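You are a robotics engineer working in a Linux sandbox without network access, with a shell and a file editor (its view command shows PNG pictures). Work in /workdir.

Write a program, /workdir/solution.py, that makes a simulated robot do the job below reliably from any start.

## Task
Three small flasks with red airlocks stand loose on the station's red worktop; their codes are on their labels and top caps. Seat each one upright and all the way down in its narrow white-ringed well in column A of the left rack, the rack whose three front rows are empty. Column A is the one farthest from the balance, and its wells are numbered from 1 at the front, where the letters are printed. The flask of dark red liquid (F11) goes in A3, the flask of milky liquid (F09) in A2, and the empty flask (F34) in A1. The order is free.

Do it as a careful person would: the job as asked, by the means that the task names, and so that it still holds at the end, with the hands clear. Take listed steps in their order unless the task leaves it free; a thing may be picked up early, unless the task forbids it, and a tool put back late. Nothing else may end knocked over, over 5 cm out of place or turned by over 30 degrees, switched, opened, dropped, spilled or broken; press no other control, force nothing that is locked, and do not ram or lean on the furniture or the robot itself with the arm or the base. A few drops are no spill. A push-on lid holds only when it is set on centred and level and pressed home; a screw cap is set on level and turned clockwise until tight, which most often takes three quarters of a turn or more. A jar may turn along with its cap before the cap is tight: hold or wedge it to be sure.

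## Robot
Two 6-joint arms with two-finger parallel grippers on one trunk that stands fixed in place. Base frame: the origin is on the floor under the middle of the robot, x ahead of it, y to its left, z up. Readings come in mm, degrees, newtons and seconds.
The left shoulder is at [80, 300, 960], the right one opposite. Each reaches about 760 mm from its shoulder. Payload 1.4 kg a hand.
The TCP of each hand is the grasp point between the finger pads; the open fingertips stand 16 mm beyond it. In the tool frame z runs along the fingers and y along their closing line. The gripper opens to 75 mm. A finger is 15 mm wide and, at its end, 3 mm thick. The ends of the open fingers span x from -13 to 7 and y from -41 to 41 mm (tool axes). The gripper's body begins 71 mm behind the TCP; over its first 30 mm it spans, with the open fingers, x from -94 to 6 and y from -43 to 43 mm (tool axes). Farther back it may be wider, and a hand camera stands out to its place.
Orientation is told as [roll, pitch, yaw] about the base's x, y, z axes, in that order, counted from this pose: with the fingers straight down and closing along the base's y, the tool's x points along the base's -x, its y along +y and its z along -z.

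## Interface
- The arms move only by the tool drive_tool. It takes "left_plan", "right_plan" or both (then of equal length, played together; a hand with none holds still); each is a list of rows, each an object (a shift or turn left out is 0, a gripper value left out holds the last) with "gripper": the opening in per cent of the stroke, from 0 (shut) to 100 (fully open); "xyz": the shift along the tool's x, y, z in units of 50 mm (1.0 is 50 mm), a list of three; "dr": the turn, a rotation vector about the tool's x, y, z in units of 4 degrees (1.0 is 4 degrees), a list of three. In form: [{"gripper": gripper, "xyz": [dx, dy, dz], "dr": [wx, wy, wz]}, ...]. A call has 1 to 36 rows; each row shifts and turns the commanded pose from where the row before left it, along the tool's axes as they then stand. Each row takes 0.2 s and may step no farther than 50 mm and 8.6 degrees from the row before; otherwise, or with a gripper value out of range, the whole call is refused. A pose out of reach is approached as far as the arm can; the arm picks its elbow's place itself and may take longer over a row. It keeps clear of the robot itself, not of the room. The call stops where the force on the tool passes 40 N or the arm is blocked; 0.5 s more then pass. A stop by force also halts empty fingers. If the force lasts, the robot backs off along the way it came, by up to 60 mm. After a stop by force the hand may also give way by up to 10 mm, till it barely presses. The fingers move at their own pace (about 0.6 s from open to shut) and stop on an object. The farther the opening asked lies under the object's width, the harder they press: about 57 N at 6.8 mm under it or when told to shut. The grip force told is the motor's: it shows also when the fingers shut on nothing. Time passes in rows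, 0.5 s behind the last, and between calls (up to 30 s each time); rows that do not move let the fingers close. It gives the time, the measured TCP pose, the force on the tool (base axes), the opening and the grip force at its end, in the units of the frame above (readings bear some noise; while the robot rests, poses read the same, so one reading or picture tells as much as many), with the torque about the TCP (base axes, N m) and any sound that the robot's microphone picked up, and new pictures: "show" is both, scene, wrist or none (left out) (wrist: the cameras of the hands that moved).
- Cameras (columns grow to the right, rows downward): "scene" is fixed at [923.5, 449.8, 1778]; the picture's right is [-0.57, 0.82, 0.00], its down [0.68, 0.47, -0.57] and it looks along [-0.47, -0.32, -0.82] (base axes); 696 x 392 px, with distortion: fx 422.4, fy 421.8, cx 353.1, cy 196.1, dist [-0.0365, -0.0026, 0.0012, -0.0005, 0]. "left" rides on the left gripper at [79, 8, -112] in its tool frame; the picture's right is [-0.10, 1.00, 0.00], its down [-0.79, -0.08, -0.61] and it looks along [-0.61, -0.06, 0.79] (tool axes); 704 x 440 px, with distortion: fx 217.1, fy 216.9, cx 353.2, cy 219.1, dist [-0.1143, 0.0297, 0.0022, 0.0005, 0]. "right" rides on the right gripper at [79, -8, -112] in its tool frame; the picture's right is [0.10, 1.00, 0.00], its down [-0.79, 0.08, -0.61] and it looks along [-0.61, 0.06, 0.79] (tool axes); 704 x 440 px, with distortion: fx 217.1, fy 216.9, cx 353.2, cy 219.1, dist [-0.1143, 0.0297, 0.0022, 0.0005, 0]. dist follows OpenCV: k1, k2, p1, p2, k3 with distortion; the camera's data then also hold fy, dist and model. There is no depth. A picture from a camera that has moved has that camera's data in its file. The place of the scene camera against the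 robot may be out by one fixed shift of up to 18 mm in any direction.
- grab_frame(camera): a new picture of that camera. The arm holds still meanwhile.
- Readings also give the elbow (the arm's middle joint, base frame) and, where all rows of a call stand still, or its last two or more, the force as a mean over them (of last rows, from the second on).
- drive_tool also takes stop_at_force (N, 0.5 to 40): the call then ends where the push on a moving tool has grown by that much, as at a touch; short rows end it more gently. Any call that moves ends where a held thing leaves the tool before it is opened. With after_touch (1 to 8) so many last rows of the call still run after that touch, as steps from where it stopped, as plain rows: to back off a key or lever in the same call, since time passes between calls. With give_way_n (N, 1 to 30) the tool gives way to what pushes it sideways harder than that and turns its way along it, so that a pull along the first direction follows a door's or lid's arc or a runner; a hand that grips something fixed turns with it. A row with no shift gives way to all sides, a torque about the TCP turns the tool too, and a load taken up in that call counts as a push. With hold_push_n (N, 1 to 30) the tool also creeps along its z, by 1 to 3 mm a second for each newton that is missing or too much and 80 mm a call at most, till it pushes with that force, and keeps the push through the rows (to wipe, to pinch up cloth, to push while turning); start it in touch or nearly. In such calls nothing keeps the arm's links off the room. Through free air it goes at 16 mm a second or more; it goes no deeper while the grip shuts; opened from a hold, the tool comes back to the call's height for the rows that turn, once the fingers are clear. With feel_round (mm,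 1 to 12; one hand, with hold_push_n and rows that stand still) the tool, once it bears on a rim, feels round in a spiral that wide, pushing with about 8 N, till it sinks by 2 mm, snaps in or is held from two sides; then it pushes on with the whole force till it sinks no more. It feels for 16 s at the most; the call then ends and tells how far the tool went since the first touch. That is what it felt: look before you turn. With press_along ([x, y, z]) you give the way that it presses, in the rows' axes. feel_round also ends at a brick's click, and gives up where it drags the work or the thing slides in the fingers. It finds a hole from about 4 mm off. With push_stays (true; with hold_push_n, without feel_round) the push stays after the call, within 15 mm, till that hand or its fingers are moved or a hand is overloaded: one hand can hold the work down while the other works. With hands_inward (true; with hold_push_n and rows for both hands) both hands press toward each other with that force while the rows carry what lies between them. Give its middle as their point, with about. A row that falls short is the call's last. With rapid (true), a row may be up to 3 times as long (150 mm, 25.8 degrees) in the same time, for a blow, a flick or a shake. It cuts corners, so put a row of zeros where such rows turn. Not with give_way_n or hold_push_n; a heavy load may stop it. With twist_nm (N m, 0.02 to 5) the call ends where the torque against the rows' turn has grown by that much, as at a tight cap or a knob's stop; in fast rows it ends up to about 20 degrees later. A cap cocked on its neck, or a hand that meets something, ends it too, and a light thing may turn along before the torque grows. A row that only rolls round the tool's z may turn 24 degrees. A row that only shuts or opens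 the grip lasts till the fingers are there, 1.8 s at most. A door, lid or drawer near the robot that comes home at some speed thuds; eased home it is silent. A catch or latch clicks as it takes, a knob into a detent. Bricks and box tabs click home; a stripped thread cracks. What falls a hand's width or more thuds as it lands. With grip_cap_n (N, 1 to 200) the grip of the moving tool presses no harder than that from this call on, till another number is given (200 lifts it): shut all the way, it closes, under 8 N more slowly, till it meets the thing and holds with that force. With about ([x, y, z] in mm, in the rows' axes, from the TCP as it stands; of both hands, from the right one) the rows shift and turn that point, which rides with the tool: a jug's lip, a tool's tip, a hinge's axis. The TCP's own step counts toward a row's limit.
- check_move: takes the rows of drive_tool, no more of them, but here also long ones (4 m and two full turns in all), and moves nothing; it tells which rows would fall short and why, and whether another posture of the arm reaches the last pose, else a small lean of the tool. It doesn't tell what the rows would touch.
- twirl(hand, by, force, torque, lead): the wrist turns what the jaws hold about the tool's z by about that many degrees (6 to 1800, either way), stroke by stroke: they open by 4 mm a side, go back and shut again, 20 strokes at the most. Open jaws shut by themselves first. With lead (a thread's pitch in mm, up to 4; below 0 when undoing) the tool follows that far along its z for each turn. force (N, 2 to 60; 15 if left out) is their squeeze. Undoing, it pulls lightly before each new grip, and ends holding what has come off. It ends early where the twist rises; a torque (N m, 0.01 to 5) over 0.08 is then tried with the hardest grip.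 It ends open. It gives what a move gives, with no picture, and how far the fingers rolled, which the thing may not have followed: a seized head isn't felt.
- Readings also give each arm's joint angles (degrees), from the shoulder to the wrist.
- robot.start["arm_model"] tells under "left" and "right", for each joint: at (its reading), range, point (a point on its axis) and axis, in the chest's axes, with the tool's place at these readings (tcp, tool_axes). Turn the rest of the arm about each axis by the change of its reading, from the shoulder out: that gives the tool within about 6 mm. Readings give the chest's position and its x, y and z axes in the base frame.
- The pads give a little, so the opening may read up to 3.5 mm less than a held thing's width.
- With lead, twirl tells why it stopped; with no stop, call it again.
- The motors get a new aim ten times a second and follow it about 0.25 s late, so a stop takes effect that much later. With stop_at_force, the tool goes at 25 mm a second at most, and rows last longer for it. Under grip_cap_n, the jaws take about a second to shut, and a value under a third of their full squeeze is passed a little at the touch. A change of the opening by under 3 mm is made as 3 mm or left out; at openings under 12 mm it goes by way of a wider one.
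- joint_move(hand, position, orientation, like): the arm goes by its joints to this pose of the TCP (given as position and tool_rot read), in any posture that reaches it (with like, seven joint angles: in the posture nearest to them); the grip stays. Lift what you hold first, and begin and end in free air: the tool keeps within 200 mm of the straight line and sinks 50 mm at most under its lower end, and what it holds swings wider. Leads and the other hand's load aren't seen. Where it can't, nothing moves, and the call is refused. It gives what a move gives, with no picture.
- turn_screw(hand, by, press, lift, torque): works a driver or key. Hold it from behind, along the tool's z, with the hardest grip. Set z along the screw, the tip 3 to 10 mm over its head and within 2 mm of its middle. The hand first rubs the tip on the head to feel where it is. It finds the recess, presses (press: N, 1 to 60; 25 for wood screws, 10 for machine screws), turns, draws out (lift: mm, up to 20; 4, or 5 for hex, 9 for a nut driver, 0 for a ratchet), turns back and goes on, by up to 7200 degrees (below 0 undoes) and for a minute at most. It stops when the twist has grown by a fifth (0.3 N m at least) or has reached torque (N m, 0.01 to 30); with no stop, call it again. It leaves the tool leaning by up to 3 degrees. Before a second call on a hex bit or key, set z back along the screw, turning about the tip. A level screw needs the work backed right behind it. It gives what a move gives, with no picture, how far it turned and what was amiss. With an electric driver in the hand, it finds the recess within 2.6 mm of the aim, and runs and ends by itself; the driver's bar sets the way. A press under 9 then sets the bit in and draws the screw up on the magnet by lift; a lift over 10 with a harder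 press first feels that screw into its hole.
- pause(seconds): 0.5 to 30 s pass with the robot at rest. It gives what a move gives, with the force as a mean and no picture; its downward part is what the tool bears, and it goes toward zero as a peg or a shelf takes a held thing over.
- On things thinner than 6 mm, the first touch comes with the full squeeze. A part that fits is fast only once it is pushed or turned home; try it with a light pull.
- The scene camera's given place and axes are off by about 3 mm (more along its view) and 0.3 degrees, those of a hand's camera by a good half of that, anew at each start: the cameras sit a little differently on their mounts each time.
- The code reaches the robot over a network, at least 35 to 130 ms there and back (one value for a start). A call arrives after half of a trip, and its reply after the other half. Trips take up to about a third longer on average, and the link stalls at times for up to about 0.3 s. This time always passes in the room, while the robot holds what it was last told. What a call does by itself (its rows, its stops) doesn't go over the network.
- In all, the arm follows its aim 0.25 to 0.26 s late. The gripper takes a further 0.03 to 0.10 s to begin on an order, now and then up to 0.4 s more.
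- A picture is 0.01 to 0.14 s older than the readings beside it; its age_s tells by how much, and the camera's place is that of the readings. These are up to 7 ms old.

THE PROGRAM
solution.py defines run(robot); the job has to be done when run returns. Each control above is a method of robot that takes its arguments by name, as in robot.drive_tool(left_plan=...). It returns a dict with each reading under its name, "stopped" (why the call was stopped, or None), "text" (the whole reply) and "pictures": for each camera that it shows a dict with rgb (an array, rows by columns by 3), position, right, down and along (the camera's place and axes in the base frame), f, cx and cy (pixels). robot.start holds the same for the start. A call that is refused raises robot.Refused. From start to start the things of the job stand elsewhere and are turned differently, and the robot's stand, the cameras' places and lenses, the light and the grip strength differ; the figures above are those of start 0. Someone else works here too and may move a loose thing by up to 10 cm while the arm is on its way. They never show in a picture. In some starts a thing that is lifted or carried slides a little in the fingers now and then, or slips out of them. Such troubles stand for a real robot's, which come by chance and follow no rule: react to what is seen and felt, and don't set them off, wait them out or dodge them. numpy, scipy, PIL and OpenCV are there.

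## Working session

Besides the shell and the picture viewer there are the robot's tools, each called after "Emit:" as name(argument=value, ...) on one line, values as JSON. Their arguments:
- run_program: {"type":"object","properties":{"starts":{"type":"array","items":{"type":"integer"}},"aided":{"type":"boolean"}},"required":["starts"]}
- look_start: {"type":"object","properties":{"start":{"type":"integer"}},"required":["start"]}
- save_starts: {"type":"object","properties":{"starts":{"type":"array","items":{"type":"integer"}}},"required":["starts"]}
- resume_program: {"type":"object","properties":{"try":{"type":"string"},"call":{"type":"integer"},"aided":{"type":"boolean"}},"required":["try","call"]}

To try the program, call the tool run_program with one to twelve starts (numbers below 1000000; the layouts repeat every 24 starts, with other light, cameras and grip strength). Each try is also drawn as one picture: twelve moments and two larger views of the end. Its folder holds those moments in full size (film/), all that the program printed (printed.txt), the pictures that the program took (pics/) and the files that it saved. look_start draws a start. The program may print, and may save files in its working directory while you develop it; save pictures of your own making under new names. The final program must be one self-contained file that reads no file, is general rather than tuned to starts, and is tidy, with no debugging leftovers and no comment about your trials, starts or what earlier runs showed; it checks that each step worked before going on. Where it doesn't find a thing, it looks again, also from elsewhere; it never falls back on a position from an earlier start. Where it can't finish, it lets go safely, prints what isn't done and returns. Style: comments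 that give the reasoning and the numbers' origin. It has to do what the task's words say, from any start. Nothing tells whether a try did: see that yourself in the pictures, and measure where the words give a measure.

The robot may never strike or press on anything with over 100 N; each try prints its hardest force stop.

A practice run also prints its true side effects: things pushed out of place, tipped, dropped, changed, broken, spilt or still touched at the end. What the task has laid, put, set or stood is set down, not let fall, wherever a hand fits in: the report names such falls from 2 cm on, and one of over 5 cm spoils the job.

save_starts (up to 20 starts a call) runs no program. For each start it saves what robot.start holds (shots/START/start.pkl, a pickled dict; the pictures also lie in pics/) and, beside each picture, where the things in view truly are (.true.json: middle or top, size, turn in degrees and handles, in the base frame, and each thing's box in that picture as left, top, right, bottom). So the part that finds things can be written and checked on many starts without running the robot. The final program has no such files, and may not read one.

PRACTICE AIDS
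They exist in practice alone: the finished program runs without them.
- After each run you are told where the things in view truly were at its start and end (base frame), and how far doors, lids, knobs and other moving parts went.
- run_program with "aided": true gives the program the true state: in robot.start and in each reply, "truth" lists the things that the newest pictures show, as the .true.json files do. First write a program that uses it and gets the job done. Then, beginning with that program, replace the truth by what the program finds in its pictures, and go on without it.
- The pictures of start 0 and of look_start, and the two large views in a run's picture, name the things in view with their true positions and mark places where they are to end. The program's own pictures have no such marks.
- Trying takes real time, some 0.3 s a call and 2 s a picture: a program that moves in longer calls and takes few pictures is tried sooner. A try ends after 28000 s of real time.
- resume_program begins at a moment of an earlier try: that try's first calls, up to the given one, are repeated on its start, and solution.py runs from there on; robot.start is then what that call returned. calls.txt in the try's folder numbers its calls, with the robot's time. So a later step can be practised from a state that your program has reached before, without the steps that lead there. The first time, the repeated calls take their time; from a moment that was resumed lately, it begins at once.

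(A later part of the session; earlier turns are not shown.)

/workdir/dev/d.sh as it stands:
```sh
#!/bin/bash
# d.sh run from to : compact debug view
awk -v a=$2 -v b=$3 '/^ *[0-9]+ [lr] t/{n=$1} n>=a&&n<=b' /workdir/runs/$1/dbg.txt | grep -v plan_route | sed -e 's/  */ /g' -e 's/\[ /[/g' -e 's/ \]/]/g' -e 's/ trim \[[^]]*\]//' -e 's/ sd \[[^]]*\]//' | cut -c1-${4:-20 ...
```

Emit:
run_program(starts=[1000,1001,1002,1003,1004,1005], aided=true)

```text
start 1000: the program ran to its end; ended at 190 s after 119 calls; force stops 0; side effects: none; picture: runs/019_start1000/film.png
truly, at the start (base frame, mm): small fermentation flask middle [494.0, -15.0, 939.0], turned -43.0 degrees; small fermentation flask middle [545.0, 96.0, 939.0], turned -88.0 degrees; left rack well A2 top [596.0, 367.0, 893.0], turned -45.0 degrees; small fermentation flask middle [287.0, 144.0, 939.0], turned 38.0 degrees; left rack well A1 top [533.0, 304.0, 893.0], turned -45.0 degrees; left rack cable middle [500.0, 433.0, 907.0]; airlock middle [502.0, -7.0, 1041.0], turned -43.0 degrees; airlock middle [556.0, 97.0, 1044.0], turned -88.0 degrees; vent cap middle [502.0, -7.0, 1077.0], turned -43.0 degrees; vent cap middle [556.0, 97.0, 1082.0], turned -88.0 degrees
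truly, at the end (base frame, mm): small fermentation flask middle [662.0, 420.0, 972.0], turned 5.0 degrees; small fermentation flask middle [589.0, 361.0, 972.0], turned -58.0 degrees; small fermentation flask middle [546.0, 303.0, 972.0], turned 87.0 degrees; left rack well A1 top [533.0, 304.0, 893.0], turned -45.0 degrees; vent cap middle [535.0, 304.0, 1109.0], turned 87.0 degrees; airlock middle [535.0, 304.0, 1074.0], turned 87.0 degrees; vent cap middle [599.0, 367.0, 1115.0], turned -58.0 degrees; airlock middle [599.0, 367.0, 1077.0], turned -58.0 degrees; left coolant valve middle [416.0, 390.0, 890.0], turned to 0.0 degrees (shut 0.0, open 90.0); left rack cable middle [500.0, 433.0, 907.0]; vent cap middle [661.0, 431.0, 1110.0], turned 5.0 degrees; airlock middle [661.0, 431.0, 1074.0], turned 5.0 degrees
truly, parts that move: left coolant valve turns from 0 (shut) to 90 (open) degrees: 0 at the start, 0 to 0 on the way, 0 at the end; balance tare key slides from 0 (shut) to 2 (open) mm: -0 at the start, -0 to -0 on the way, -0 at the end; balance power key slides from 0 (shut) to 2 (open) mm: -0 at the start, -0 to -0 on the way, -0 at the end

start 1001: the program ran to its end; ended at 193 s after 128 calls; force stops 0; side effects: none; picture: runs/019_start1001/film.png
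truly, at the start (base frame, mm): small fermentation flask middle [588.0, 15.0, 939.0], turned -39.0 degrees; small fermentation flask middle [450.0, 55.0, 939.0], turned 162.0 degrees; small fermentation flask middle [380.0, 168.0, 939.0], turned 15.0 degrees; airlock middle [377.0, 179.0, 1041.0], turned 15.0 degrees; left rack cable middle [500.0, 433.0, 907.0]; vent cap middle [377.0, 179.0, 1076.0], turned 15.0 degrees; airlock middle [447.0, 44.0, 1044.0], turned 162.0 degrees; vent cap middle [447.0, 44.0, 1082.0], turned 162.0 degrees; airlock middle [595.0, 24.0, 1041.0], turned -39.0 degrees; vent cap middle [595.0, 24.0, 1077.0], turned -39.0 degrees
truly, at the end (base frame, mm): small fermentation flask middle [666.0, 418.0, 972.0], turned 20.0 degrees; small fermentation flask middle [596.0, 377.0, 972.0], turned -162.0 degrees; small fermentation flask middle [542.0, 293.0, 972.0], turned 37.0 degrees; left rack well A1 top [533.0, 304.0, 893.0], turned -45.0 degrees; vent cap middle [535.0, 302.0, 1109.0], turned 37.0 degrees; airlock middle [535.0, 302.0, 1074.0], turned 37.0 degrees; vent cap middle [599.0, 367.0, 1115.0], turned -162.0 degrees; airlock middle [599.0, 367.0, 1077.0], turned -162.0 degrees; left coolant valve middle [416.0, 390.0, 890.0], turned to 0.0 degrees (shut 0.0, open 90.0); left rack cable middle [500.0, 433.0, 907.0]; vent cap middle [662.0, 429.0, 1110.0], turned 20.0 degrees; airlock middle [662.0, 429.0, 1074.0], turned 20.0 degrees
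truly, parts that move: left coolant valve turns from 0 (shut) to 90 (open) degrees: 0 at the start, 0 to 0 on the way, 0 at the end; balance tare key slides from 0 (shut) to 2 (open) mm: -0 at the start, -0 to -0 on the way, -0 at the end; balance power key slides from 0 (shut) to 2 (open) mm: -0 at the start, -0 to -0 on the way, -0 at the end

start 1002: the program ran to its end; ended at 175 s after 117 calls; force stops 0; side effects: none; picture: runs/019_start1002/film.png
truly, at the start (base frame, mm): small fermentation flask middle [564.0, -84.0, 939.0], turned 178.0 degrees; left rack well A3 top [659.0, 430.0, 893.0], turned -45.0 degrees; small fermentation flask middle [446.0, 110.0, 939.0], turned -176.0 degrees; left rack well A2 top [596.0, 367.0, 893.0], turned -45.0 degrees; small fermentation flask middle [416.0, 246.0, 939.0], turned -117.0 degrees; left rack well A1 top [533.0, 304.0, 893.0], turned -45.0 degrees; left coolant valve middle [416.0, 390.0, 890.0], turned to 0.0 degrees (shut 0.0, open 90.0); left rack cable middle [500.0, 433.0, 907.0]; airlock middle [426.0, 241.0, 1041.0], turned -117.0 degrees; vent cap middle [426.0, 241.0, 1076.0], turned -117.0 degrees; airlock middle [564.0, -95.0, 1041.0], turned 178.0 degrees; vent cap middle [564.0, -95.0, 1077.0], turned 178.0 degrees; airlock middle [447.0, 99.0, 1044.0], turned -176.0 degrees; vent cap middle [447.0, 99.0, 1082.0], turned -176.0 degrees
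truly, at the end (base frame, mm): small fermentation flask middle [654.0, 436.0, 972.0], turned -132.0 degrees; small fermentation flask middle [592.0, 376.0, 972.0], turned -142.0 degrees; small fermentation flask middle [525.0, 307.0, 972.0], turned -107.0 degrees; left rack well A1 top [533.0, 304.0, 893.0], turned -45.0 degrees; vent cap middle [536.0, 304.0, 1109.0], turned -107.0 degrees; airlock middle [536.0, 304.0, 1074.0], turned -107.0 degrees; vent cap middle [599.0, 367.0, 1115.0], turned -142.0 degrees; airlock middle [599.0, 367.0, 1077.0], turned -142.0 degrees; left coolant valve middle [416.0, 390.0, 890.0], turned to 0.0 degrees (shut 0.0, open 90.0); left rack cable middle [500.0, 433.0, 907.0]; vent cap middle [662.0, 429.0, 1110.0], turned -132.0 degrees; airlock middle [662.0, 429.0, 1074.0], turned -132.0 degrees
truly, parts that move: left coolant valve turns from 0 (shut) to 90 (open) degrees: 0 at the start, 0 to 0 on the way, 0 at the end; balance tare key slides from 0 (shut) to 2 (open) mm: -0 at the start, -0 to -0 on the way, -0 at the end; balance power key slides from 0 (shut) to 2 (open) mm: -0 at the start, -0 to -0 on the way, -0 at the end

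start 1003: the program ran to its end; ended at 189 s after 118 calls; force stops 0; side effects: none; picture: runs/019_start1003/film.png
truly, at the start (base frame, mm): small fermentation flask middle [462.0, 1.0, 939.0], turned 177.0 degrees; small fermentation flask middle [509.0, 113.0, 939.0], turned 74.0 degrees; small fermentation flask middle [414.0, 201.0, 939.0], turned 104.0 degrees; airlock middle [403.0, 198.0, 1041.0], turned 104.0 degrees; left rack cable middle [500.0, 433.0, 907.0]; vent cap middle [403.0, 198.0, 1076.0], turned 104.0 degrees; airlock middle [498.0, 116.0, 1044.0], turned 74.0 degrees; vent cap middle [498.0, 116.0, 1082.0], turned 74.0 degrees; airlock middle [461.0, -10.0, 1041.0], turned 177.0 degrees; vent cap middle [461.0, -10.0, 1077.0], turned 177.0 degrees
truly, at the end (base frame, mm): small fermentation flask middle [654.0, 438.0, 972.0], turned -134.0 degrees; small fermentation flask middle [609.0, 365.0, 972.0], turned 83.0 degrees; left rack well A2 top [596.0, 367.0, 893.0], turned -45.0 degrees; small fermentation flask middle [545.0, 309.0, 972.0], turned 121.0 degrees; left rack well A1 top [533.0, 304.0, 893.0], turned -45.0 degrees; vent cap middle [536.0, 303.0, 1109.0], turned 121.0 degrees; airlock middle [536.0, 303.0, 1074.0], turned 121.0 degrees; vent cap middle [598.0, 367.0, 1115.0], turned 83.0 degrees; airlock middle [598.0, 367.0, 1077.0], turned 83.0 degrees; left coolant valve middle [416.0, 390.0, 890.0], turned to 0.0 degrees (shut 0.0, open 90.0); left rack cable middle [500.0, 433.0, 907.0]; vent cap middle [662.0, 430.0, 1110.0], turned -134.0 degrees; airlock middle [662.0, 430.0, 1074.0], turned -134.0 degrees
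truly, parts that move: left coolant valve turns from 0 (shut) to 90 (open) degrees: 0 at the start, 0 to 0 on the way, 0 at the end

start 1004: the program ran to its end; ended at 178 s after 118 calls; force stops 0; side effects: none; picture: runs/019_start1004/film.png
truly, at the start (base frame, mm): small fermentation flask middle [598.0, -112.0, 939.0], turned -24.0 degrees; small fermentation flask middle [565.0, 114.0, 939.0], turned 35.0 degrees; left rack well A2 top [596.0, 367.0, 893.0], turned -45.0 degrees; small fermentation flask middle [437.0, 81.0, 939.0], turned -58.0 degrees; left rack well A1 top [533.0, 304.0, 893.0], turned -45.0 degrees; left coolant valve middle [416.0, 390.0, 890.0], turned to 0.0 degrees (shut 0.0, open 90.0); left rack cable middle [500.0, 433.0, 907.0]; airlock middle [446.0, 87.0, 1041.0], turned -58.0 degrees; vent cap middle [446.0, 87.0, 1076.0], turned -58.0 degrees; airlock middle [602.0, -102.0, 1041.0], turned -24.0 degrees; airlock middle [559.0, 123.0, 1044.0], turned 35.0 degrees; vent cap middle [602.0, -102.0, 1077.0], turned -24.0 degrees; vent cap middle [559.0, 123.0, 1082.0], turned 35.0 degrees
truly, at the end (base frame, mm): small fermentation flask middle [665.0, 420.0, 972.0], turned 19.0 degrees; small fermentation flask middle [610.0, 368.0, 972.0], turned 90.0 degrees; small fermentation flask middle [530.0, 295.0, 972.0], turned -29.0 degrees; left rack well A1 top [533.0, 304.0, 893.0], turned -45.0 degrees; vent cap middle [536.0, 305.0, 1109.0], turned -29.0 degrees; airlock middle [536.0, 305.0, 1074.0], turned -29.0 degrees; vent cap middle [599.0, 368.0, 1115.0], turned 90.0 degrees; airlock middle [599.0, 368.0, 1077.0], turned 90.0 degrees; left coolant valve middle [416.0, 390.0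, 890.0], turned to 0.0 degrees (shut 0.0, open 90.0); left rack cable middle [500.0, 433.0, 907.0]; vent cap middle [661.0, 431.0, 1110.0], turned 19.0 degrees; airlock middle [661.0, 431.0, 1074.0], turned 19.0 degrees
truly, parts that move: left coolant valve turns from 0 (shut) to 90 (open) degrees: 0 at the start, 0 to 0 on the way, 0 at the end; balance tare key slides from 0 (shut) to 2 (open) mm: -0 at the start, -0 to -0 on the way, -0 at the end; balance power key slides from 0 (shut) to 2 (open) mm: -0 at the start, -0 to -0 on the way, -0 at the end

start 1005: the program ran to its end; ended at 257 s after 165 calls; force stops 0; side effects: none; picture: runs/019_start1005/film.png
truly, at the start (base frame, mm): small fermentation flask middle [691.0, -69.0, 939.0], turned -97.0 degrees; small fermentation flask middle [445.0, 100.0, 939.0], turned -144.0 degrees; left rack well A2 top [596.0, 367.0, 893.0], turned -45.0 degrees; small fermentation flask middle [329.0, 125.0, 939.0], turned 145.0 degrees; left coolant valve middle [416.0, 390.0, 890.0], turned to 0.0 degrees (shut 0.0, open 90.0); left rack cable middle [500.0, 433.0, 907.0]; airlock middle [322.0, 116.0, 1041.0], turned 145.0 degrees; vent cap middle [322.0, 116.0, 1076.0], turned 145.0 degrees; airlock middle [452.0, 91.0, 1044.0], turned -144.0 degrees; vent cap middle [452.0, 91.0, 1082.0], turned -144.0 degrees; airlock middle [702.0, -70.0, 1041.0], turned -97.0 degrees; vent cap middle [702.0, -70.0, 1077.0], turned -97.0 degrees
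truly, at the end (base frame, mm): small fermentation flask middle [653.0, 424.0, 972.0], turned -48.0 degrees; small fermentation flask middle [588.0, 367.0, 972.0], turned -90.0 degrees; small fermentation flask middle [536.0, 315.0, 972.0], turned 179.0 degrees; left rack well A1 top [533.0, 304.0, 893.0], turned -45.0 degrees; vent cap middle [536.0, 304.0, 1109.0], turned 179.0 degrees; airlock middle [536.0, 304.0, 1074.0], turned 179.0 degrees; vent cap middle [599.0, 367.0, 1115.0], turned -90.0 degrees; airlock middle [599.0, 367.0, 1077.0], turned -90.0 degrees; left coolant valve middle [416.0, 390.0, 890.0], turned to 0.0 degrees (shut 0.0, open 90.0); left rack cable middle [500.0, 433.0, 907.0]; vent cap middle [661.0, 431.0, 1110.0], turned -48.0 degrees; airlock middle [661.0, 431.0, 1074.0], turned -48.0 degrees
truly, parts that move: left coolant valve turns from 0 (shut) to 90 (open) degrees: 0 at the start, 0 to 0 on the way, 0 at the end; balance tare key slides from 0 (shut) to 2 (open) mm: -0 at the start, -0 to -0 on the way, -0 at the end; balance power key slides from 0 (shut) to 2 (open) mm: -0 at the start, -0 to -0 on the way, -0 at the end; balance test key slides from 0 (shut) to 2 (open) mm: -0 at the start, -0 to -0 on the way, -0 at the end; balance log key slides from 0 (shut) to 2 (open) mm: -0 at the start, -0 to -0 on the way, -0 at the end
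NEW place call 60 [-272. -287.  860.] tilt 0 hand [-320. -273. 1109.]
```

Emit:
run_program(starts=[1006,1008,1009,1010,1011,1012])

```text
start 1006: the program ran to its end; ended at 234 s after 153 calls; force stops 0; side effects: none; picture: runs/020_start1006/film.png
truly, at the start (base frame, mm): small fermentation flask middle [495.0, -49.0, 939.0], turned 65.0 degrees; small fermentation flask middle [420.0, 42.0, 939.0], turned -116.0 degrees; left rack well A2 top [596.0, 367.0, 893.0], turned -45.0 degrees; small fermentation flask middle [409.0, 196.0, 939.0], turned -39.0 degrees; airlock middle [416.0, 205.0, 1041.0], turned -39.0 degrees; left rack cable middle [500.0, 433.0, 907.0]; vent cap middle [416.0, 205.0, 1076.0], turned -39.0 degrees; airlock middle [485.0, -44.0, 1041.0], turned 65.0 degrees; airlock middle [430.0, 37.0, 1044.0], turned -116.0 degrees; vent cap middle [485.0, -44.0, 1077.0], turned 65.0 degrees; vent cap middle [430.0, 37.0, 1082.0], turned -116.0 degrees
truly, at the end (base frame, mm): small fermentation flask middle [672.0, 436.0, 972.0], turned 115.0 degrees; small fermentation flask middle [588.0, 364.0, 972.0], turned -71.0 degrees; small fermentation flask middle [531.0, 295.0, 972.0], turned -24.0 degrees; left rack well A1 top [533.0, 304.0, 893.0], turned -45.0 degrees; vent cap middle [536.0, 305.0, 1109.0], turned -24.0 degrees; airlock middle [536.0, 305.0, 1074.0], turned -24.0 degrees; vent cap middle [599.0, 368.0, 1115.0], turned -71.0 degrees; airlock middle [599.0, 368.0, 1077.0], turned -71.0 degrees; left coolant valve middle [416.0, 390.0, 890.0], turned to 0.0 degrees (shut 0.0, open 90.0); left rack cable middle [500.0, 433.0, 907.0]; vent cap middle [662.0, 431.0, 1110.0], turned 115.0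 degrees; airlock middle [662.0, 431.0, 1074.0], turned 115.0 degrees
truly, parts that move: left coolant valve turns from 0 (shut) to 90 (open) degrees: 0 at the start, 0 to 0 on the way, 0 at the end; balance tare key slides from 0 (shut) to 2 (open) mm: -0 at the start, -0 to -0 on the way, -0 at the end; balance power key slides from 0 (shut) to 2 (open) mm: -0 at the start, -0 to -0 on the way, -0 at the end

start 1008: the program ran to its end; ended at 194 s after 122 calls; force stops 0; side effects: none; picture: runs/020_start1008/film.png
truly, at the start (base frame, mm): small fermentation flask middle [516.0, -97.0, 939.0], turned -30.0 degrees; small fermentation flask middle [407.0, 46.0, 939.0], turned -70.0 degrees; left rack well A2 top [596.0, 367.0, 893.0], turned -45.0 degrees; small fermentation flask middle [379.0, 195.0, 939.0], turned 19.0 degrees; left rack well A1 top [533.0, 304.0, 893.0], turned -45.0 degrees; airlock middle [375.0, 206.0, 1041.0], turned 19.0 degrees; vent cap middle [375.0, 206.0, 1076.0], turned 19.0 degrees; left rack cable middle [500.0, 433.0, 907.0]; airlock middle [522.0, -88.0, 1041.0], turned -30.0 degrees; vent cap middle [522.0, -88.0, 1077.0], turned -30.0 degrees; airlock middle [417.0, 49.0, 1044.0], turned -70.0 degrees; vent cap middle [417.0, 49.0, 1082.0], turned -70.0 degrees
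truly, at the end (base frame, mm): small fermentation flask middle [661.0, 419.0, 972.0], turned -3.0 degrees; small fermentation flask middle [593.0, 355.0, 972.0], turned -27.0 degrees; small fermentation flask middle [542.0, 294.0, 972.0], turned 35.0 degrees; left rack well A1 top [533.0, 304.0, 893.0], turned -45.0 degrees; vent cap middle [536.0, 303.0, 1109.0], turned 35.0 degrees; airlock middle [536.0, 303.0, 1074.0], turned 35.0 degrees; vent cap middle [598.0, 365.0, 1115.0], turned -27.0 degrees; airlock middle [598.0, 365.0, 1077.0], turned -27.0 degrees; left coolant valve middle [416.0, 390.0, 890.0], turned to 0.0 degrees (shut 0.0, open 90.0); left rack cable middle [500.0, 433.0, 907.0]; vent cap middle [662.0, 430.0, 1110.0], turned -3.0 degrees; airlock middle [662.0, 430.0, 1074.0], turned -3.0 degrees
truly, parts that move: left coolant valve turns from 0 (shut) to 90 (open) degrees: 0 at the start, 0 to 0 on the way, 0 at the end; balance tare key slides from 0 (shut) to 2 (open) mm: -0 at the start, -0 to -0 on the way, -0 at the end; balance power key slides from 0 (shut) to 2 (open) mm: -0 at the start, -0 to -0 on the way, -0 at the end

start 1009: the program ran to its end; ended at 213 s after 136 calls; force stops 0; side effects: none; picture: runs/020_start1009/film.png
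truly, at the start (base frame, mm): small fermentation flask middle [582.0, -63.0, 939.0], turned -2.0 degrees; small fermentation flask middle [423.0, 100.0, 939.0], turned 46.0 degrees; left rack well A2 top [596.0, 367.0, 893.0], turned -45.0 degrees; small fermentation flask middle [345.0, 178.0, 939.0], turned 113.0 degrees; left rack well A1 top [533.0, 304.0, 893.0], turned -45.0 degrees; airlock middle [334.0, 173.0, 1041.0], turned 113.0 degrees; vent cap middle [334.0, 173.0, 1076.0], turned 113.0 degrees; left rack cable middle [500.0, 433.0, 907.0]; airlock middle [415.0, 108.0, 1044.0], turned 46.0 degrees; vent cap middle [415.0, 108.0, 1082.0], turned 46.0 degrees; airlock middle [582.0, -52.0, 1041.0], turned -2.0 degrees; vent cap middle [582.0, -52.0, 1077.0], turned -2.0 degrees
truly, at the end (base frame, mm): small fermentation flask middle [668.0, 422.0, 972.0], turned 36.0 degrees; small fermentation flask middle [604.0, 356.0, 972.0], turned 32.0 degrees; small fermentation flask middle [544.0, 312.0, 972.0], turned 139.0 degrees; left rack well A1 top [533.0, 304.0, 893.0], turned -45.0 degrees; vent cap middle [536.0, 304.0, 1109.0], turned 139.0 degrees; airlock middle [536.0, 304.0, 1074.0], turned 139.0 degrees; vent cap middle [598.0, 366.0, 1115.0], turned 32.0 degrees; airlock middle [598.0, 366.0, 1077.0], turned 32.0 degrees; left coolant valve middle [416.0, 390.0, 890.0], turned to 0.0 degrees (shut 0.0, open 90.0); left rack cable middle [500.0, 433.0, 907.0]; vent cap middle [662.0, 431.0, 1110.0], turned 36.0 degrees; airlock middle [662.0, 431.0, 1074.0], turned 36.0 degrees
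truly, parts that move: left coolant valve turns from 0 (shut) to 90 (open) degrees: 0 at the start, 0 to 0 on the way, 0 at the end; balance tare key slides from 0 (shut) to 2 (open) mm: -0 at the start, -0 to -0 on the way, -0 at the end; balance power key slides from 0 (shut) to 2 (open) mm: -0 at the start, -0 to -0 on the way, -0 at the end

start 1010: the program ran to its end; ended at 211 s after 143 calls; force stops 0; side effects: spare small1/cap is still touched; picture: runs/020_start1010/film.png
truly, at the start (base frame, mm): small fermentation flask middle [543.0, -49.0, 939.0], turned -64.0 degrees; small fermentation flask middle [424.0, 9.0, 939.0], turned -109.0 degrees; small fermentation flask middle [291.0, 165.0, 939.0], turned -165.0 degrees; left coolant valve middle [416.0, 390.0, 890.0], turned to 0.0 degrees (shut 0.0, open 90.0); airlock middle [294.0, 154.0, 1041.0], turned -165.0 degrees; left rack cable middle [500.0, 433.0, 907.0]; airlock middle [553.0, -44.0, 1041.0], turned -64.0 degrees; airlock middle [435.0, 5.0, 1044.0], turned -109.0 degrees; vent cap middle [553.0, -44.0, 1077.0], turned -64.0 degrees; vent cap middle [435.0, 5.0, 1082.0], turned -109.0 degrees
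truly, at the end (base frame, mm): small fermentation flask middle [667.0, 419.0, 972.0], turned 22.0 degrees; small fermentation flask middle [588.0, 365.0, 972.0], turned -73.0 degrees; left rack well A2 top [596.0, 367.0, 893.0], turned -45.0 degrees; small fermentation flask middle [507.0, 304.0, 1053.0], turned -139.0 degrees; left rack well A1 top [533.0, 304.0, 893.0], turned -45.0 degrees; airlock middle [534.0, 307.0, 1151.0], turned -139.0 degrees; vent cap middle [541.0, 311.0, 1185.0], turned -139.0 degrees; vent cap middle [599.0, 368.0, 1115.0], turned -73.0 degrees; airlock middle [599.0, 368.0, 1077.0], turned -73.0 degrees; vent cap middle [662.0, 430.0, 1110.0], turned 22.0 degrees; airlock middle [662.0, 430.0, 1074.0], turned 22.0 degrees; left rack cable middle [500.0, 433.0, 907.0]; vent cap middle [722.0, 492.0, 1113.0], turned 158.0 degrees; airlock middle [722.0, 492.0, 1076.0], turned 158.0 degrees; left coolant valve middle [416.0, 390.0, 890.0], turned to 0.0 degrees (shut 0.0, open 90.0); vent cap middle [785.0, 431.0, 1110.0], turned 153.0 degrees
truly, parts that move: left coolant valve turns from 0 (shut) to 90 (open) degrees: 0 at the start, 0 to 0 on the way, 0 at the end; balance tare key slides from 0 (shut) to 2 (open) mm: -0 at the start, -0 to -0 on the way, -0 at the end; balance power key slides from 0 (shut) to 2 (open) mm: -0 at the start, -0 to -0 on the way, -0 at the end
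F34 does not go into its well
Traceback (most recent call last):
  File "solution.py", line 1131, in run
    if not self.step(code):
           ~~~~~~~~~^^^^^^
  File "solution.py", line 1113, in step
    self.insert(move)
    ~~~~~~~~~~~^^^^^^
  File "solution.py", line 1075, in insert
    raise Trouble(f"{self.held} does not go into its well")
<run_path>.Trouble: F34 does not go into its well

During handling of the above exception, another exception occurred:

Traceback (most recent call last):
  File "solution.py", line 1232, in run
    try: _run(robot)
         ~~~~^^^^^^^
  File "solution.py", line 1141, in run
    Job(robot).run()
    ~~~~~~~~~~~~~~^^
  File "solution.py", line 1135, in run
    self.recover()
    ~~~~~~~~~~~~^^
  File "solution.py", line 1122, in recover
    raise SystemError("held")
SystemError: held

start 1011: the program ran to its end; ended at 211 s after 137 calls; force stops 0; side effects: none; picture: runs/020_start1011/film.png
truly, at the start (base frame, mm): small fermentation flask middle [619.0, 14.0, 939.0], turned -57.0 degrees; small fermentation flask middle [502.0, 44.0, 939.0], turned -8.0 degrees; left rack well A2 top [596.0, 367.0, 893.0], turned -45.0 degrees; small fermentation flask middle [429.0, 166.0, 939.0], turned 65.0 degrees; left rack well A1 top [533.0, 304.0, 893.0], turned -45.0 degrees; left coolant valve middle [416.0, 390.0, 890.0], turned to 0.0 degrees (shut 0.0, open 90.0); airlock middle [419.0, 170.0, 1041.0], turned 65.0 degrees; left rack cable middle [500.0, 433.0, 907.0]; vent cap middle [419.0, 170.0, 1076.0], turned 65.0 degrees; airlock middle [503.0, 55.0, 1044.0], turned -8.0 degrees; vent cap middle [503.0, 55.0, 1082.0], turned -8.0 degrees; airlock middle [629.0, 21.0, 1041.0], turned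 -57.0 degrees; vent cap middle [629.0, 21.0, 1077.0], turned -57.0 degrees
truly, at the end (base frame, mm): small fermentation flask middle [664.0, 419.0, 972.0], turned 11.0 degrees; small fermentation flask middle [602.0, 357.0, 972.0], turned 17.0 degrees; small fermentation flask middle [548.0, 304.0, 972.0], turned 85.0 degrees; left rack well A1 top [533.0, 304.0, 893.0], turned -45.0 degrees; vent cap middle [536.0, 305.0, 1109.0], turned 85.0 degrees; airlock middle [536.0, 305.0, 1074.0], turned 85.0 degrees; vent cap middle [599.0, 367.0, 1115.0], turned 17.0 degrees; airlock middle [599.0, 367.0, 1077.0], turned 17.0 degrees; left coolant valve middle [416.0, 390.0, 890.0], turned to 0.0 degrees (shut 0.0, open 90.0); left rack cable middle [500.0, 433.0, 907.0]; vent cap middle [662.0, 430.0, 1110.0], turned 11.0 degrees; airlock middle [662.0, 430.0, 1074.0], turned 11.0 degrees
truly, parts that move: left coolant valve turns from 0 (shut) to 90 (open) degrees: 0 at the start, 0 to 0 on the way, 0 at the end; balance tare key slides from 0 (shut) to 2 (open) mm: -0 at the start, -0 to -0 on the way, -0 at the end; balance power key slides from 0 (shut) to 2 (open) mm: -0 at the start, -0 to -0 on the way, -0 at the end

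start 1012: the program ran to its end; ended at 68 s after 45 calls; force stops 0; side effects: flask ra4/cap is still touched; picture: runs/020_start1012/film.png
truly, at the start (base frame, mm): small fermentation flask middle [577.0, -110.0, 939.0], turned 77.0 degrees; left rack well A3 top [659.0, 430.0, 893.0], turned -45.0 degrees; small fermentation flask middle [517.0, -7.0, 939.0], turned 159.0 degrees; left rack well A2 top [596.0, 367.0, 893.0], turned -45.0 degrees; small fermentation flask middle [295.0, 162.0, 939.0], turned 16.0 degrees; left rack well A1 top [533.0, 304.0, 893.0], turned -45.0 degrees; airlock middle [292.0, 173.0, 1041.0], turned 16.0 degrees; vent cap middle [292.0, 173.0, 1076.0], turned 16.0 degrees; left rack cable middle [500.0, 433.0, 907.0]; airlock middle [566.0, -107.0, 1041.0], turned 77.0 degrees; vent cap middle [566.0, -107.0, 1077.0], turned 77.0 degrees; airlock middle [513.0, -18.0, 1044.0], turned 159.0 degrees; vent cap middle [513.0, -18.0, 1082.0], turned 159.0 degrees
truly, at the end (base frame, mm): small fermentation flask middle [575.0, -111.0, 973.0], turned 76.0 degrees; left rack well A3 top [659.0, 430.0, 893.0], turned -45.0 degrees; small fermentation flask middle [517.0, -7.0, 939.0], turned 159.0 degrees; small fermentation flask middle [295.0, 162.0, 939.0], turned 16.0 degrees; left rack well A1 top [533.0, 304.0, 893.0], turned -45.0 degrees; airlock middle [566.0, -110.0, 1075.0], turned 76.0 degrees; vent cap middle [566.0, -110.0, 1111.0], turned 76.0 degrees; airlock middle [513.0, -18.0, 1044.0], turned 159.0 degrees; vent cap middle [513.0, -18.0, 1082.0], turned 159.0 degrees; airlock middle [292.0, 173.0, 1041.0], turned 16.0 degrees; vent cap middle [292.0, 173.0, 1076.0], turned 16.0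 degrees
truly, parts that move: left coolant valve turns from 0 (shut) to 90 (open) degrees: 0 at the start, 0 to 0 on the way, 0 at the end; balance tare key slides from 0 (shut) to 2 (open) mm: -0 at the start, -0 to -0 on the way, -0 at the end; balance power key slides from 0 (shut) to 2 (open) mm: -0 at the start, -0 to -0 on the way, -0 at the end
no free way for the hand
Traceback (most recent call last):
  File "solution.py", line 1131, in run
    if not self.step(code):
           ~~~~~~~~~^^^^^^
  File "solution.py", line 1113, in step
    self.insert(move)
    ~~~~~~~~~~~^^^^^^
  File "solution.py", line 1066, in insert
    self.travel(self.holding(mouth - 3 * ahead + CARRY_GAP * Z, move.heading))
    ~~~~~~~~~~~^^^^^^^^^^^^^^^^^^^^^^^^^^^^^^^^^^^^^^^^^^^^^^^^^^^^^^^^^^^^^^^
  File "solution.py", line 909, in travel
    self.arm.move(*plan_route(self.arm, goal, balls, self.feet(self.held), bool(self.held)))
                   ~~~~~~~~~~^^^^^^^^^^^^^^^^^^^^^^^^^^^^^^^^^^^^^^^^^^^^^^^^^^^^^^^^^^^^^^
  File "solution.py", line 1217, in w
    res=g(*a,**k); dbg('     ',name,fmt(res,*a,**k)); return res
  File "solution.py", line 664, in plan_route
    raise Trouble("no free way for the hand")
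<run_path>.Trouble: no free way for the hand

During handling of the above exception, another exception occurred:

Traceback (most recent call last):
  File "solution.py", line 1232, in run
    try: _run(robot)
         ~~~~^^^^^^^
  File "solution.py", line 1141, in run
    Job(robot).run()
    ~~~~~~~~~~~~~~^^
  File "solution.py", line 1135, in run
    self.recover()
    ~~~~~~~~~~~~^^
  File "solution.py", line 1122, in recover
    raise SystemError("held")
SystemError: held
```

```bash
cd /workdir; dev/d.sh 020_start1010 96 128 165 | grep -v "body_col\|spot_fl\|plan_look"; echo; dev/d.sh 020_start1012 29 50 170 | grep -v "body_col\| n1 at"
```

```text
 96 l t145 step/take n1 at [-283.5 105.5 1117.4] h-75 p39.7 miss [-1.9 0.6 -0.1] lag 3 e [0.3 -0.6 0.4 -0. 0.4 0.3] w74.9
 rack n249 innov [-0.2 1.4 0.5 0.1 -0.3 -0.2]
 measure_flask [-273.9 62. 859.3] change [4.4 1. -0.7 0. 0. 0.] share 0.26
 97 l t146 step/take n5 at [-279.5 84.3 1066.8] h-75 p39.6 miss [-0.4 0.3 2.5] lag 1 e [-0.3 -0.2 -0.3 0.2 -0.7 -0.4] w74.9
 98 l t147 step/take n1 at [-279.8 83.3 1065.7] h-75 p39.9 miss [0.4 -0.2 1.4] lag 1 e [-0.1 0.1 -0.3 0.1 -0.2 -0.3] w74.9
 99 l t148 step/take n1 at [-279.8 83.3 1065.7] h-75 p39.9 miss [0.4 -0.2 1.4] lag 1 e [-0.1 0.1 -0.3 0.1 -0.2 -0.3] w74.9
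100 l t149 step/take n1 at [-279.8 83.3 1065.7] h-75 p39.9 miss [0.4 -0.2 1.4] lag 1 e [-0.1 0.1 -0.3 0.1 -0.2 -0.3] w74.9
 rack n206 innov [-0.5 0.7 0.2 -0.1 -0.1 -0.1]
 measure_flask [-274.2 61.9 859.6] change [0. -0.3 0.3 0. 0. 0.] share 0.29
101 l t151 step/take n6 at [-274.6 60.7 1011.6] h-75 p40.2 miss [1.1 -0.7 -0.5] lag 3 e [-0. 0.4 -0.1 -0.1 0.1 -0.1] w74.9
102 l t152 step/take n1 at [-274.6 60.6 1012.1] h-75 p40.2 miss [1.2 -0.8 -0.] lag 1 e [-0.1 0.4 -0.3 -0. 0.1 -0.] w74.9
103 l t152 step/take n1 at [-274.7 60.5 1012.] h-75 p40.1 miss [1.3 -0.9 -0.1] lag 1 e [-0.1 0.4 -0.2 -0.1 0. -0.] w74.9
 rack None
 measure_flask [-274.1 62.9 860.6] change [-0.9 0.3 1. 0. 0. 0.] share 0.34
104 l t154 step/take n2 at [-274.8 58.4 1014.1] h-75 p39.4 miss [3.3 -1.5 2.] lag 2 e [-0.2 0.3 -0.2 -0.8 -0. -0.] w43.2
105 l t154 step/take/check_hold n1 at [-276.1 62.4 860.6] h-75 p39.4 miss [4.9 -1.7 1.9] lag 2 e [-0.2 0.3 -0.2 -0.8 -0. -0.] w43.2
 rack None
 measure_flask [-275.1 62.6 863.6] change [0. 1. 3. 0. -0. 0.] share 0.21
106 l t157 step/take n7 at [-272.6 67.1 901.8] h-75 p40.0 miss [1.2 1.9 0.1] lag 13 e [-0. 0.3 -0.2 -0.1 -0.5 -0.] w43.2
107 l t157 step/take/check_hold n1 at [-272.5 67.1 901.9] h-75 p40.0 miss [1.3 2. 0.2] lag 13 e [0. 0.3 -0.2 -0.1 -0.4 0.] w43.2
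 rack n213 innov [-0.5 -0.5 -1.3 0.1 0. -0.3]
 measure_flask [-272.2 67.3 902.9] change [0. 0.4 1. 0. -0. -0.] share 0.22
108 l t162 step/insert/travel n15 at [0.7 1.4 976.6] h-44 p39.0 miss [2.6 1.5 2.1] lag 15 e [0.3 0.1 -0.4 -0.1 0.4 0.4] w43.2
109 l t162 step/insert/travel n1 at [0.3 1.3 976.9] h-44 p39.0 miss [2.4 1.2 2.4] lag 12 e [0.2 0.1 -0.5 -0.1 0.3 0.4] w43.2
110 l t163 step/insert/check_hold n1 at [0.4 1.2 976.9] h-44 p39.0 miss [2.5 1.2 2.4] lag 12 e [0.2 0.1 -0.5 -0.1 0.3 0.4] w43.2
 rack None
 measure_flask [0.4 1.2 975.6] change [-0. 0. -1.3 -0. -0. -0.] share 0.24
111 l t165 step/insert/enter n8 at [7.5 -7.4 947.2] h-44 p35.7 miss [13.6 -0.1 19.7] lag 6 e [-0.1 -1.3 -0.8 -1.7 -0.3 -0.2] w43.2
112 l t168 step/insert/enter n9 at [8.6 -8.3 947.3] h-44 p35.3 miss [18. 0.1 19.8] lag 10 e [-0.1 -0.8 -1. -2.3 -0.3 -0.2] w43.2
113 l t171 step/insert/enter n12 at [8.5 -8.2 947.] h-44 p35.1 miss [19.9 0. 19.6] lag 11 e [0.2 -0.7 -1. -2.6 0. -0.4] w43.2
114 l t172 step/insert n6 at [-2.5 2.1 974.7] h-44 p39.4 miss [-0.2 -0.2 0.2] lag 12 e [0. -0. -0. 0.1 0.1 -0.1] w43.2
115 l t173 step/insert n1 at [-0.9 1.6 975.1] h-44 p39.2 miss [1.3 0.5 0.7] lag 13 e [0.2 0. -0.1 -0.1 0.1 -0.1] w43.2
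116 l t174 step/insert/check_hold n1 at [-1. 1.5 975.2] h-44 p39.2 miss [1.3 0.4 0.8] lag 13 e [0.1 0.1 -0.1 -0.1 0.1 -0.1] w43.2
 rack None
 measure_flask [-1. 1.5 976.5] change [-0. 0. 1.3 0. -0. -0.] share 0.23
117 l t176 step/insert/enter n8 at [7.4 -7.7 949.] h-44 p34.7 miss [18.7 -0.4 21.6] lag 8 e [-0. -1.4 -0.4 -2.9 -0.1 -0.1] w43.0
118 l t178 step/insert n6 at [-5.8 6. 974.7] h-44 p39.1 miss [-0.2 0.3 0.2] lag 12 e [0. -0.5 0.8 -0.5 -0.1 -0.1] w43.0
119 l t179 step/insert n1 at [-5.8 5.7 976.6] h-44 p39.2 miss [-0. 0.1 2.2] lag 12 e [0. -0.1 -0.2 0.2 -0.1 -0.1] w43.0
120 l t180 step/insert n1 at [-5.6 5.5 976.6] h-44 p39.1 miss [0.2 0.1 2.1] lag 12 e [0. -0.2 -0.1 -0. -0.1 -0.1] w43.0
121 l t180 step/insert/check_hold n1 at [-5.6 5.5 976.7] h-44 p39.1 miss [0.2 0.1 2.2] lag 12 e [0. -0.2 -0.1 0. -0.1 -0.1] w43.0
 rack None
 measure_flask [-5.6 5.5 977.4] change [-0. -0. 0.7 -0. 0. -0.] share 0.23
122 l t183 step/insert/enter n8 at [13.6 -5.4 948.8] h-44 p35.2 miss [18.5 -0.4 21.3] lag 8 e [-0.1 -0.8 -1.3 -2.1 0.1 0.1] w43.0
123 l t184 step/insert n6 at [-0.7 7.5 973.1] h-44 p39.6 miss [-0.7 -1.1 -1.3] lag 12 e [-0.2 -0. 0.2 -0.1 -0.1 0.] w43.0
124 l t185 step/insert n1 at [0.5 7.2 974.] h-44 p39.4 miss [0.4 -0.5 -0.5] lag 13 e [-0.1 -0. 0.2 -0.2 0. 0.1] w43.0
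125 l t186 step/insert/check_hold n1 at [0.5 7.2 974.1] h-44 p39.4 miss [0.4 -0.5 -0.4] lag 13 e [-0.1 -0. 0.1 -0.2 0. 0.1] w43.0
 rack n231 innov [-0.1 -0.3 0.8 0.1 -0.1 0.]
 measure_flask [0.4 6.9 974.3] change [-0. -0.3 0.3 0. 0. 0.] share 0.23
126 l t188 step/insert/enter n9 at [1.4 -11.4 950.4] h-44 p35.4 miss [14. -1.2 22.9] lag 10 e [-0.2 -1.4 -1.2 -1.4 -0.3 -0.1] w43.0
127 l t190 step/insert n6 at [-7.7 -0.6 973.1] h-44 p39.4 miss [-0. 0.2 -1.3] lag 12 e [-0. -0.1 0.5 -0.3 -0.1 -0.] w43.0
128 l t191 step/insert n1 at [-7. -0.9 973.7] h-44 p39.3 miss [0.7 0.5 -0.8] lag 14 e [-0.1 -0.1 0.3 -0.3 -0.4 -0.1] w43.0

 29 l t48 step/take/travel n15 at [-299.4 -269.1 1119.5] h-53 p20.0 miss [-2.5 1.5 1.9] lag 6 e [-0.1 -0.8 0.8 0.1 -0.2 -0.3] w75.1
 rack n88 innov [-1.4 -1.6 -2.2 0.3 -0.2 0.1]
 spot_flasks [([-260.0, -326.0, 860.0], [55.0])]
 measure_flask [-266.8 -313.7 859.3] change [-13.9 2. -0.7 0. 0. -0.] share 0.37
 33 l t53 step/take n6 at [-279.7 -294.2 1065.7] h-53 p19.8 miss [-0.8 1.4 1.3] lag 10 e [0. -0.6 1. -0.5 -0.1 -0.1] w75.1
 rack None
 measure_flask [-267.1 -314.4 858.6] change [0.4 -0.7 -0.7 0. 0. -0.] share 0.40
 37 l t57 step/take n6 at [-267.7 -314.5 1012.5] h-53 p19.8 miss [-0.3 -0.5 1.4] lag 11 e [-0.1 -0.1 0.1 -0.1 -0. 0.] w75.1
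 rack None
 measure_flask [-267.6 -313.7 857.3] change [-0.9 0. -1.3 0. 0. -0.] share 0.44
 41 l t61 step/take n2 at [-267.9 -314.9 1013.9] h-53 p19.8 miss [-0.1 -0.9 2.7] lag 4 e [-0.1 0.1 -0.7 0.5 -0.3 -0.2] w43.0
 rack None
 measure_flask [-268.9 -314.7 857.3] change [0. -0.3 -0. 0. 0. 0.] share 0.31
 43 l t63 step/take n7 at [-270. -314.4 892.7] h-53 p20.3 miss [-0.6 -1.9 -2.] lag 33 e [0. 0.5 -0.7 0.5 0.5 -0.1] w43.0
 rack None
 measure_flask [-269.9 -314.3 892.8] change [0. -0. 0.4 0. 0. 0.] share 0.33
 rack None
Traceback (most recent call last):
 File "solution.py", line 1131, in run
 if not self.step(code):
 ~~~~~~~~~^^^^^^
 File "solution.py", line 1113, in step
 self.insert(move)
 ~~~~~~~~~~~^^^^^^
 File "solution.py", line 1066, in insert
 self.travel(self.holding(mouth - 3 * ahead + CARRY_GAP * Z, move.heading))
 ~~~~~~~~~~~^^^^^^^^^^^^^^^^^^^^^^^^^^^^^^^^^^^^^^^^^^^^^^^^^^^^^^^^^^^^^^^
 File "solution.py", line 909, in travel
 File "solution.py", line 1217, in w
 res=g(*a,**k); dbg(' ',name,fmt(res,*a,**k)); return res
<run_path>.Trouble: no free way for the hand

During handling of the above exception, another exception occurred:

Traceback (most recent call last):
 File "solution.py", line 1232, in run
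 try: _run(robot)
 ~~~~^^^^^^^
 File "solution.py", line 1141, in run
 Job(robot).run()
 ~~~~~~~~~~~~~~^^
 File "solution.py", line 1135, in run
 self.recover()
 ~~~~~~~~~~~~^^
 File "solution.py", line 1122, in recover
 raise SystemError("held")
SystemError: held
```

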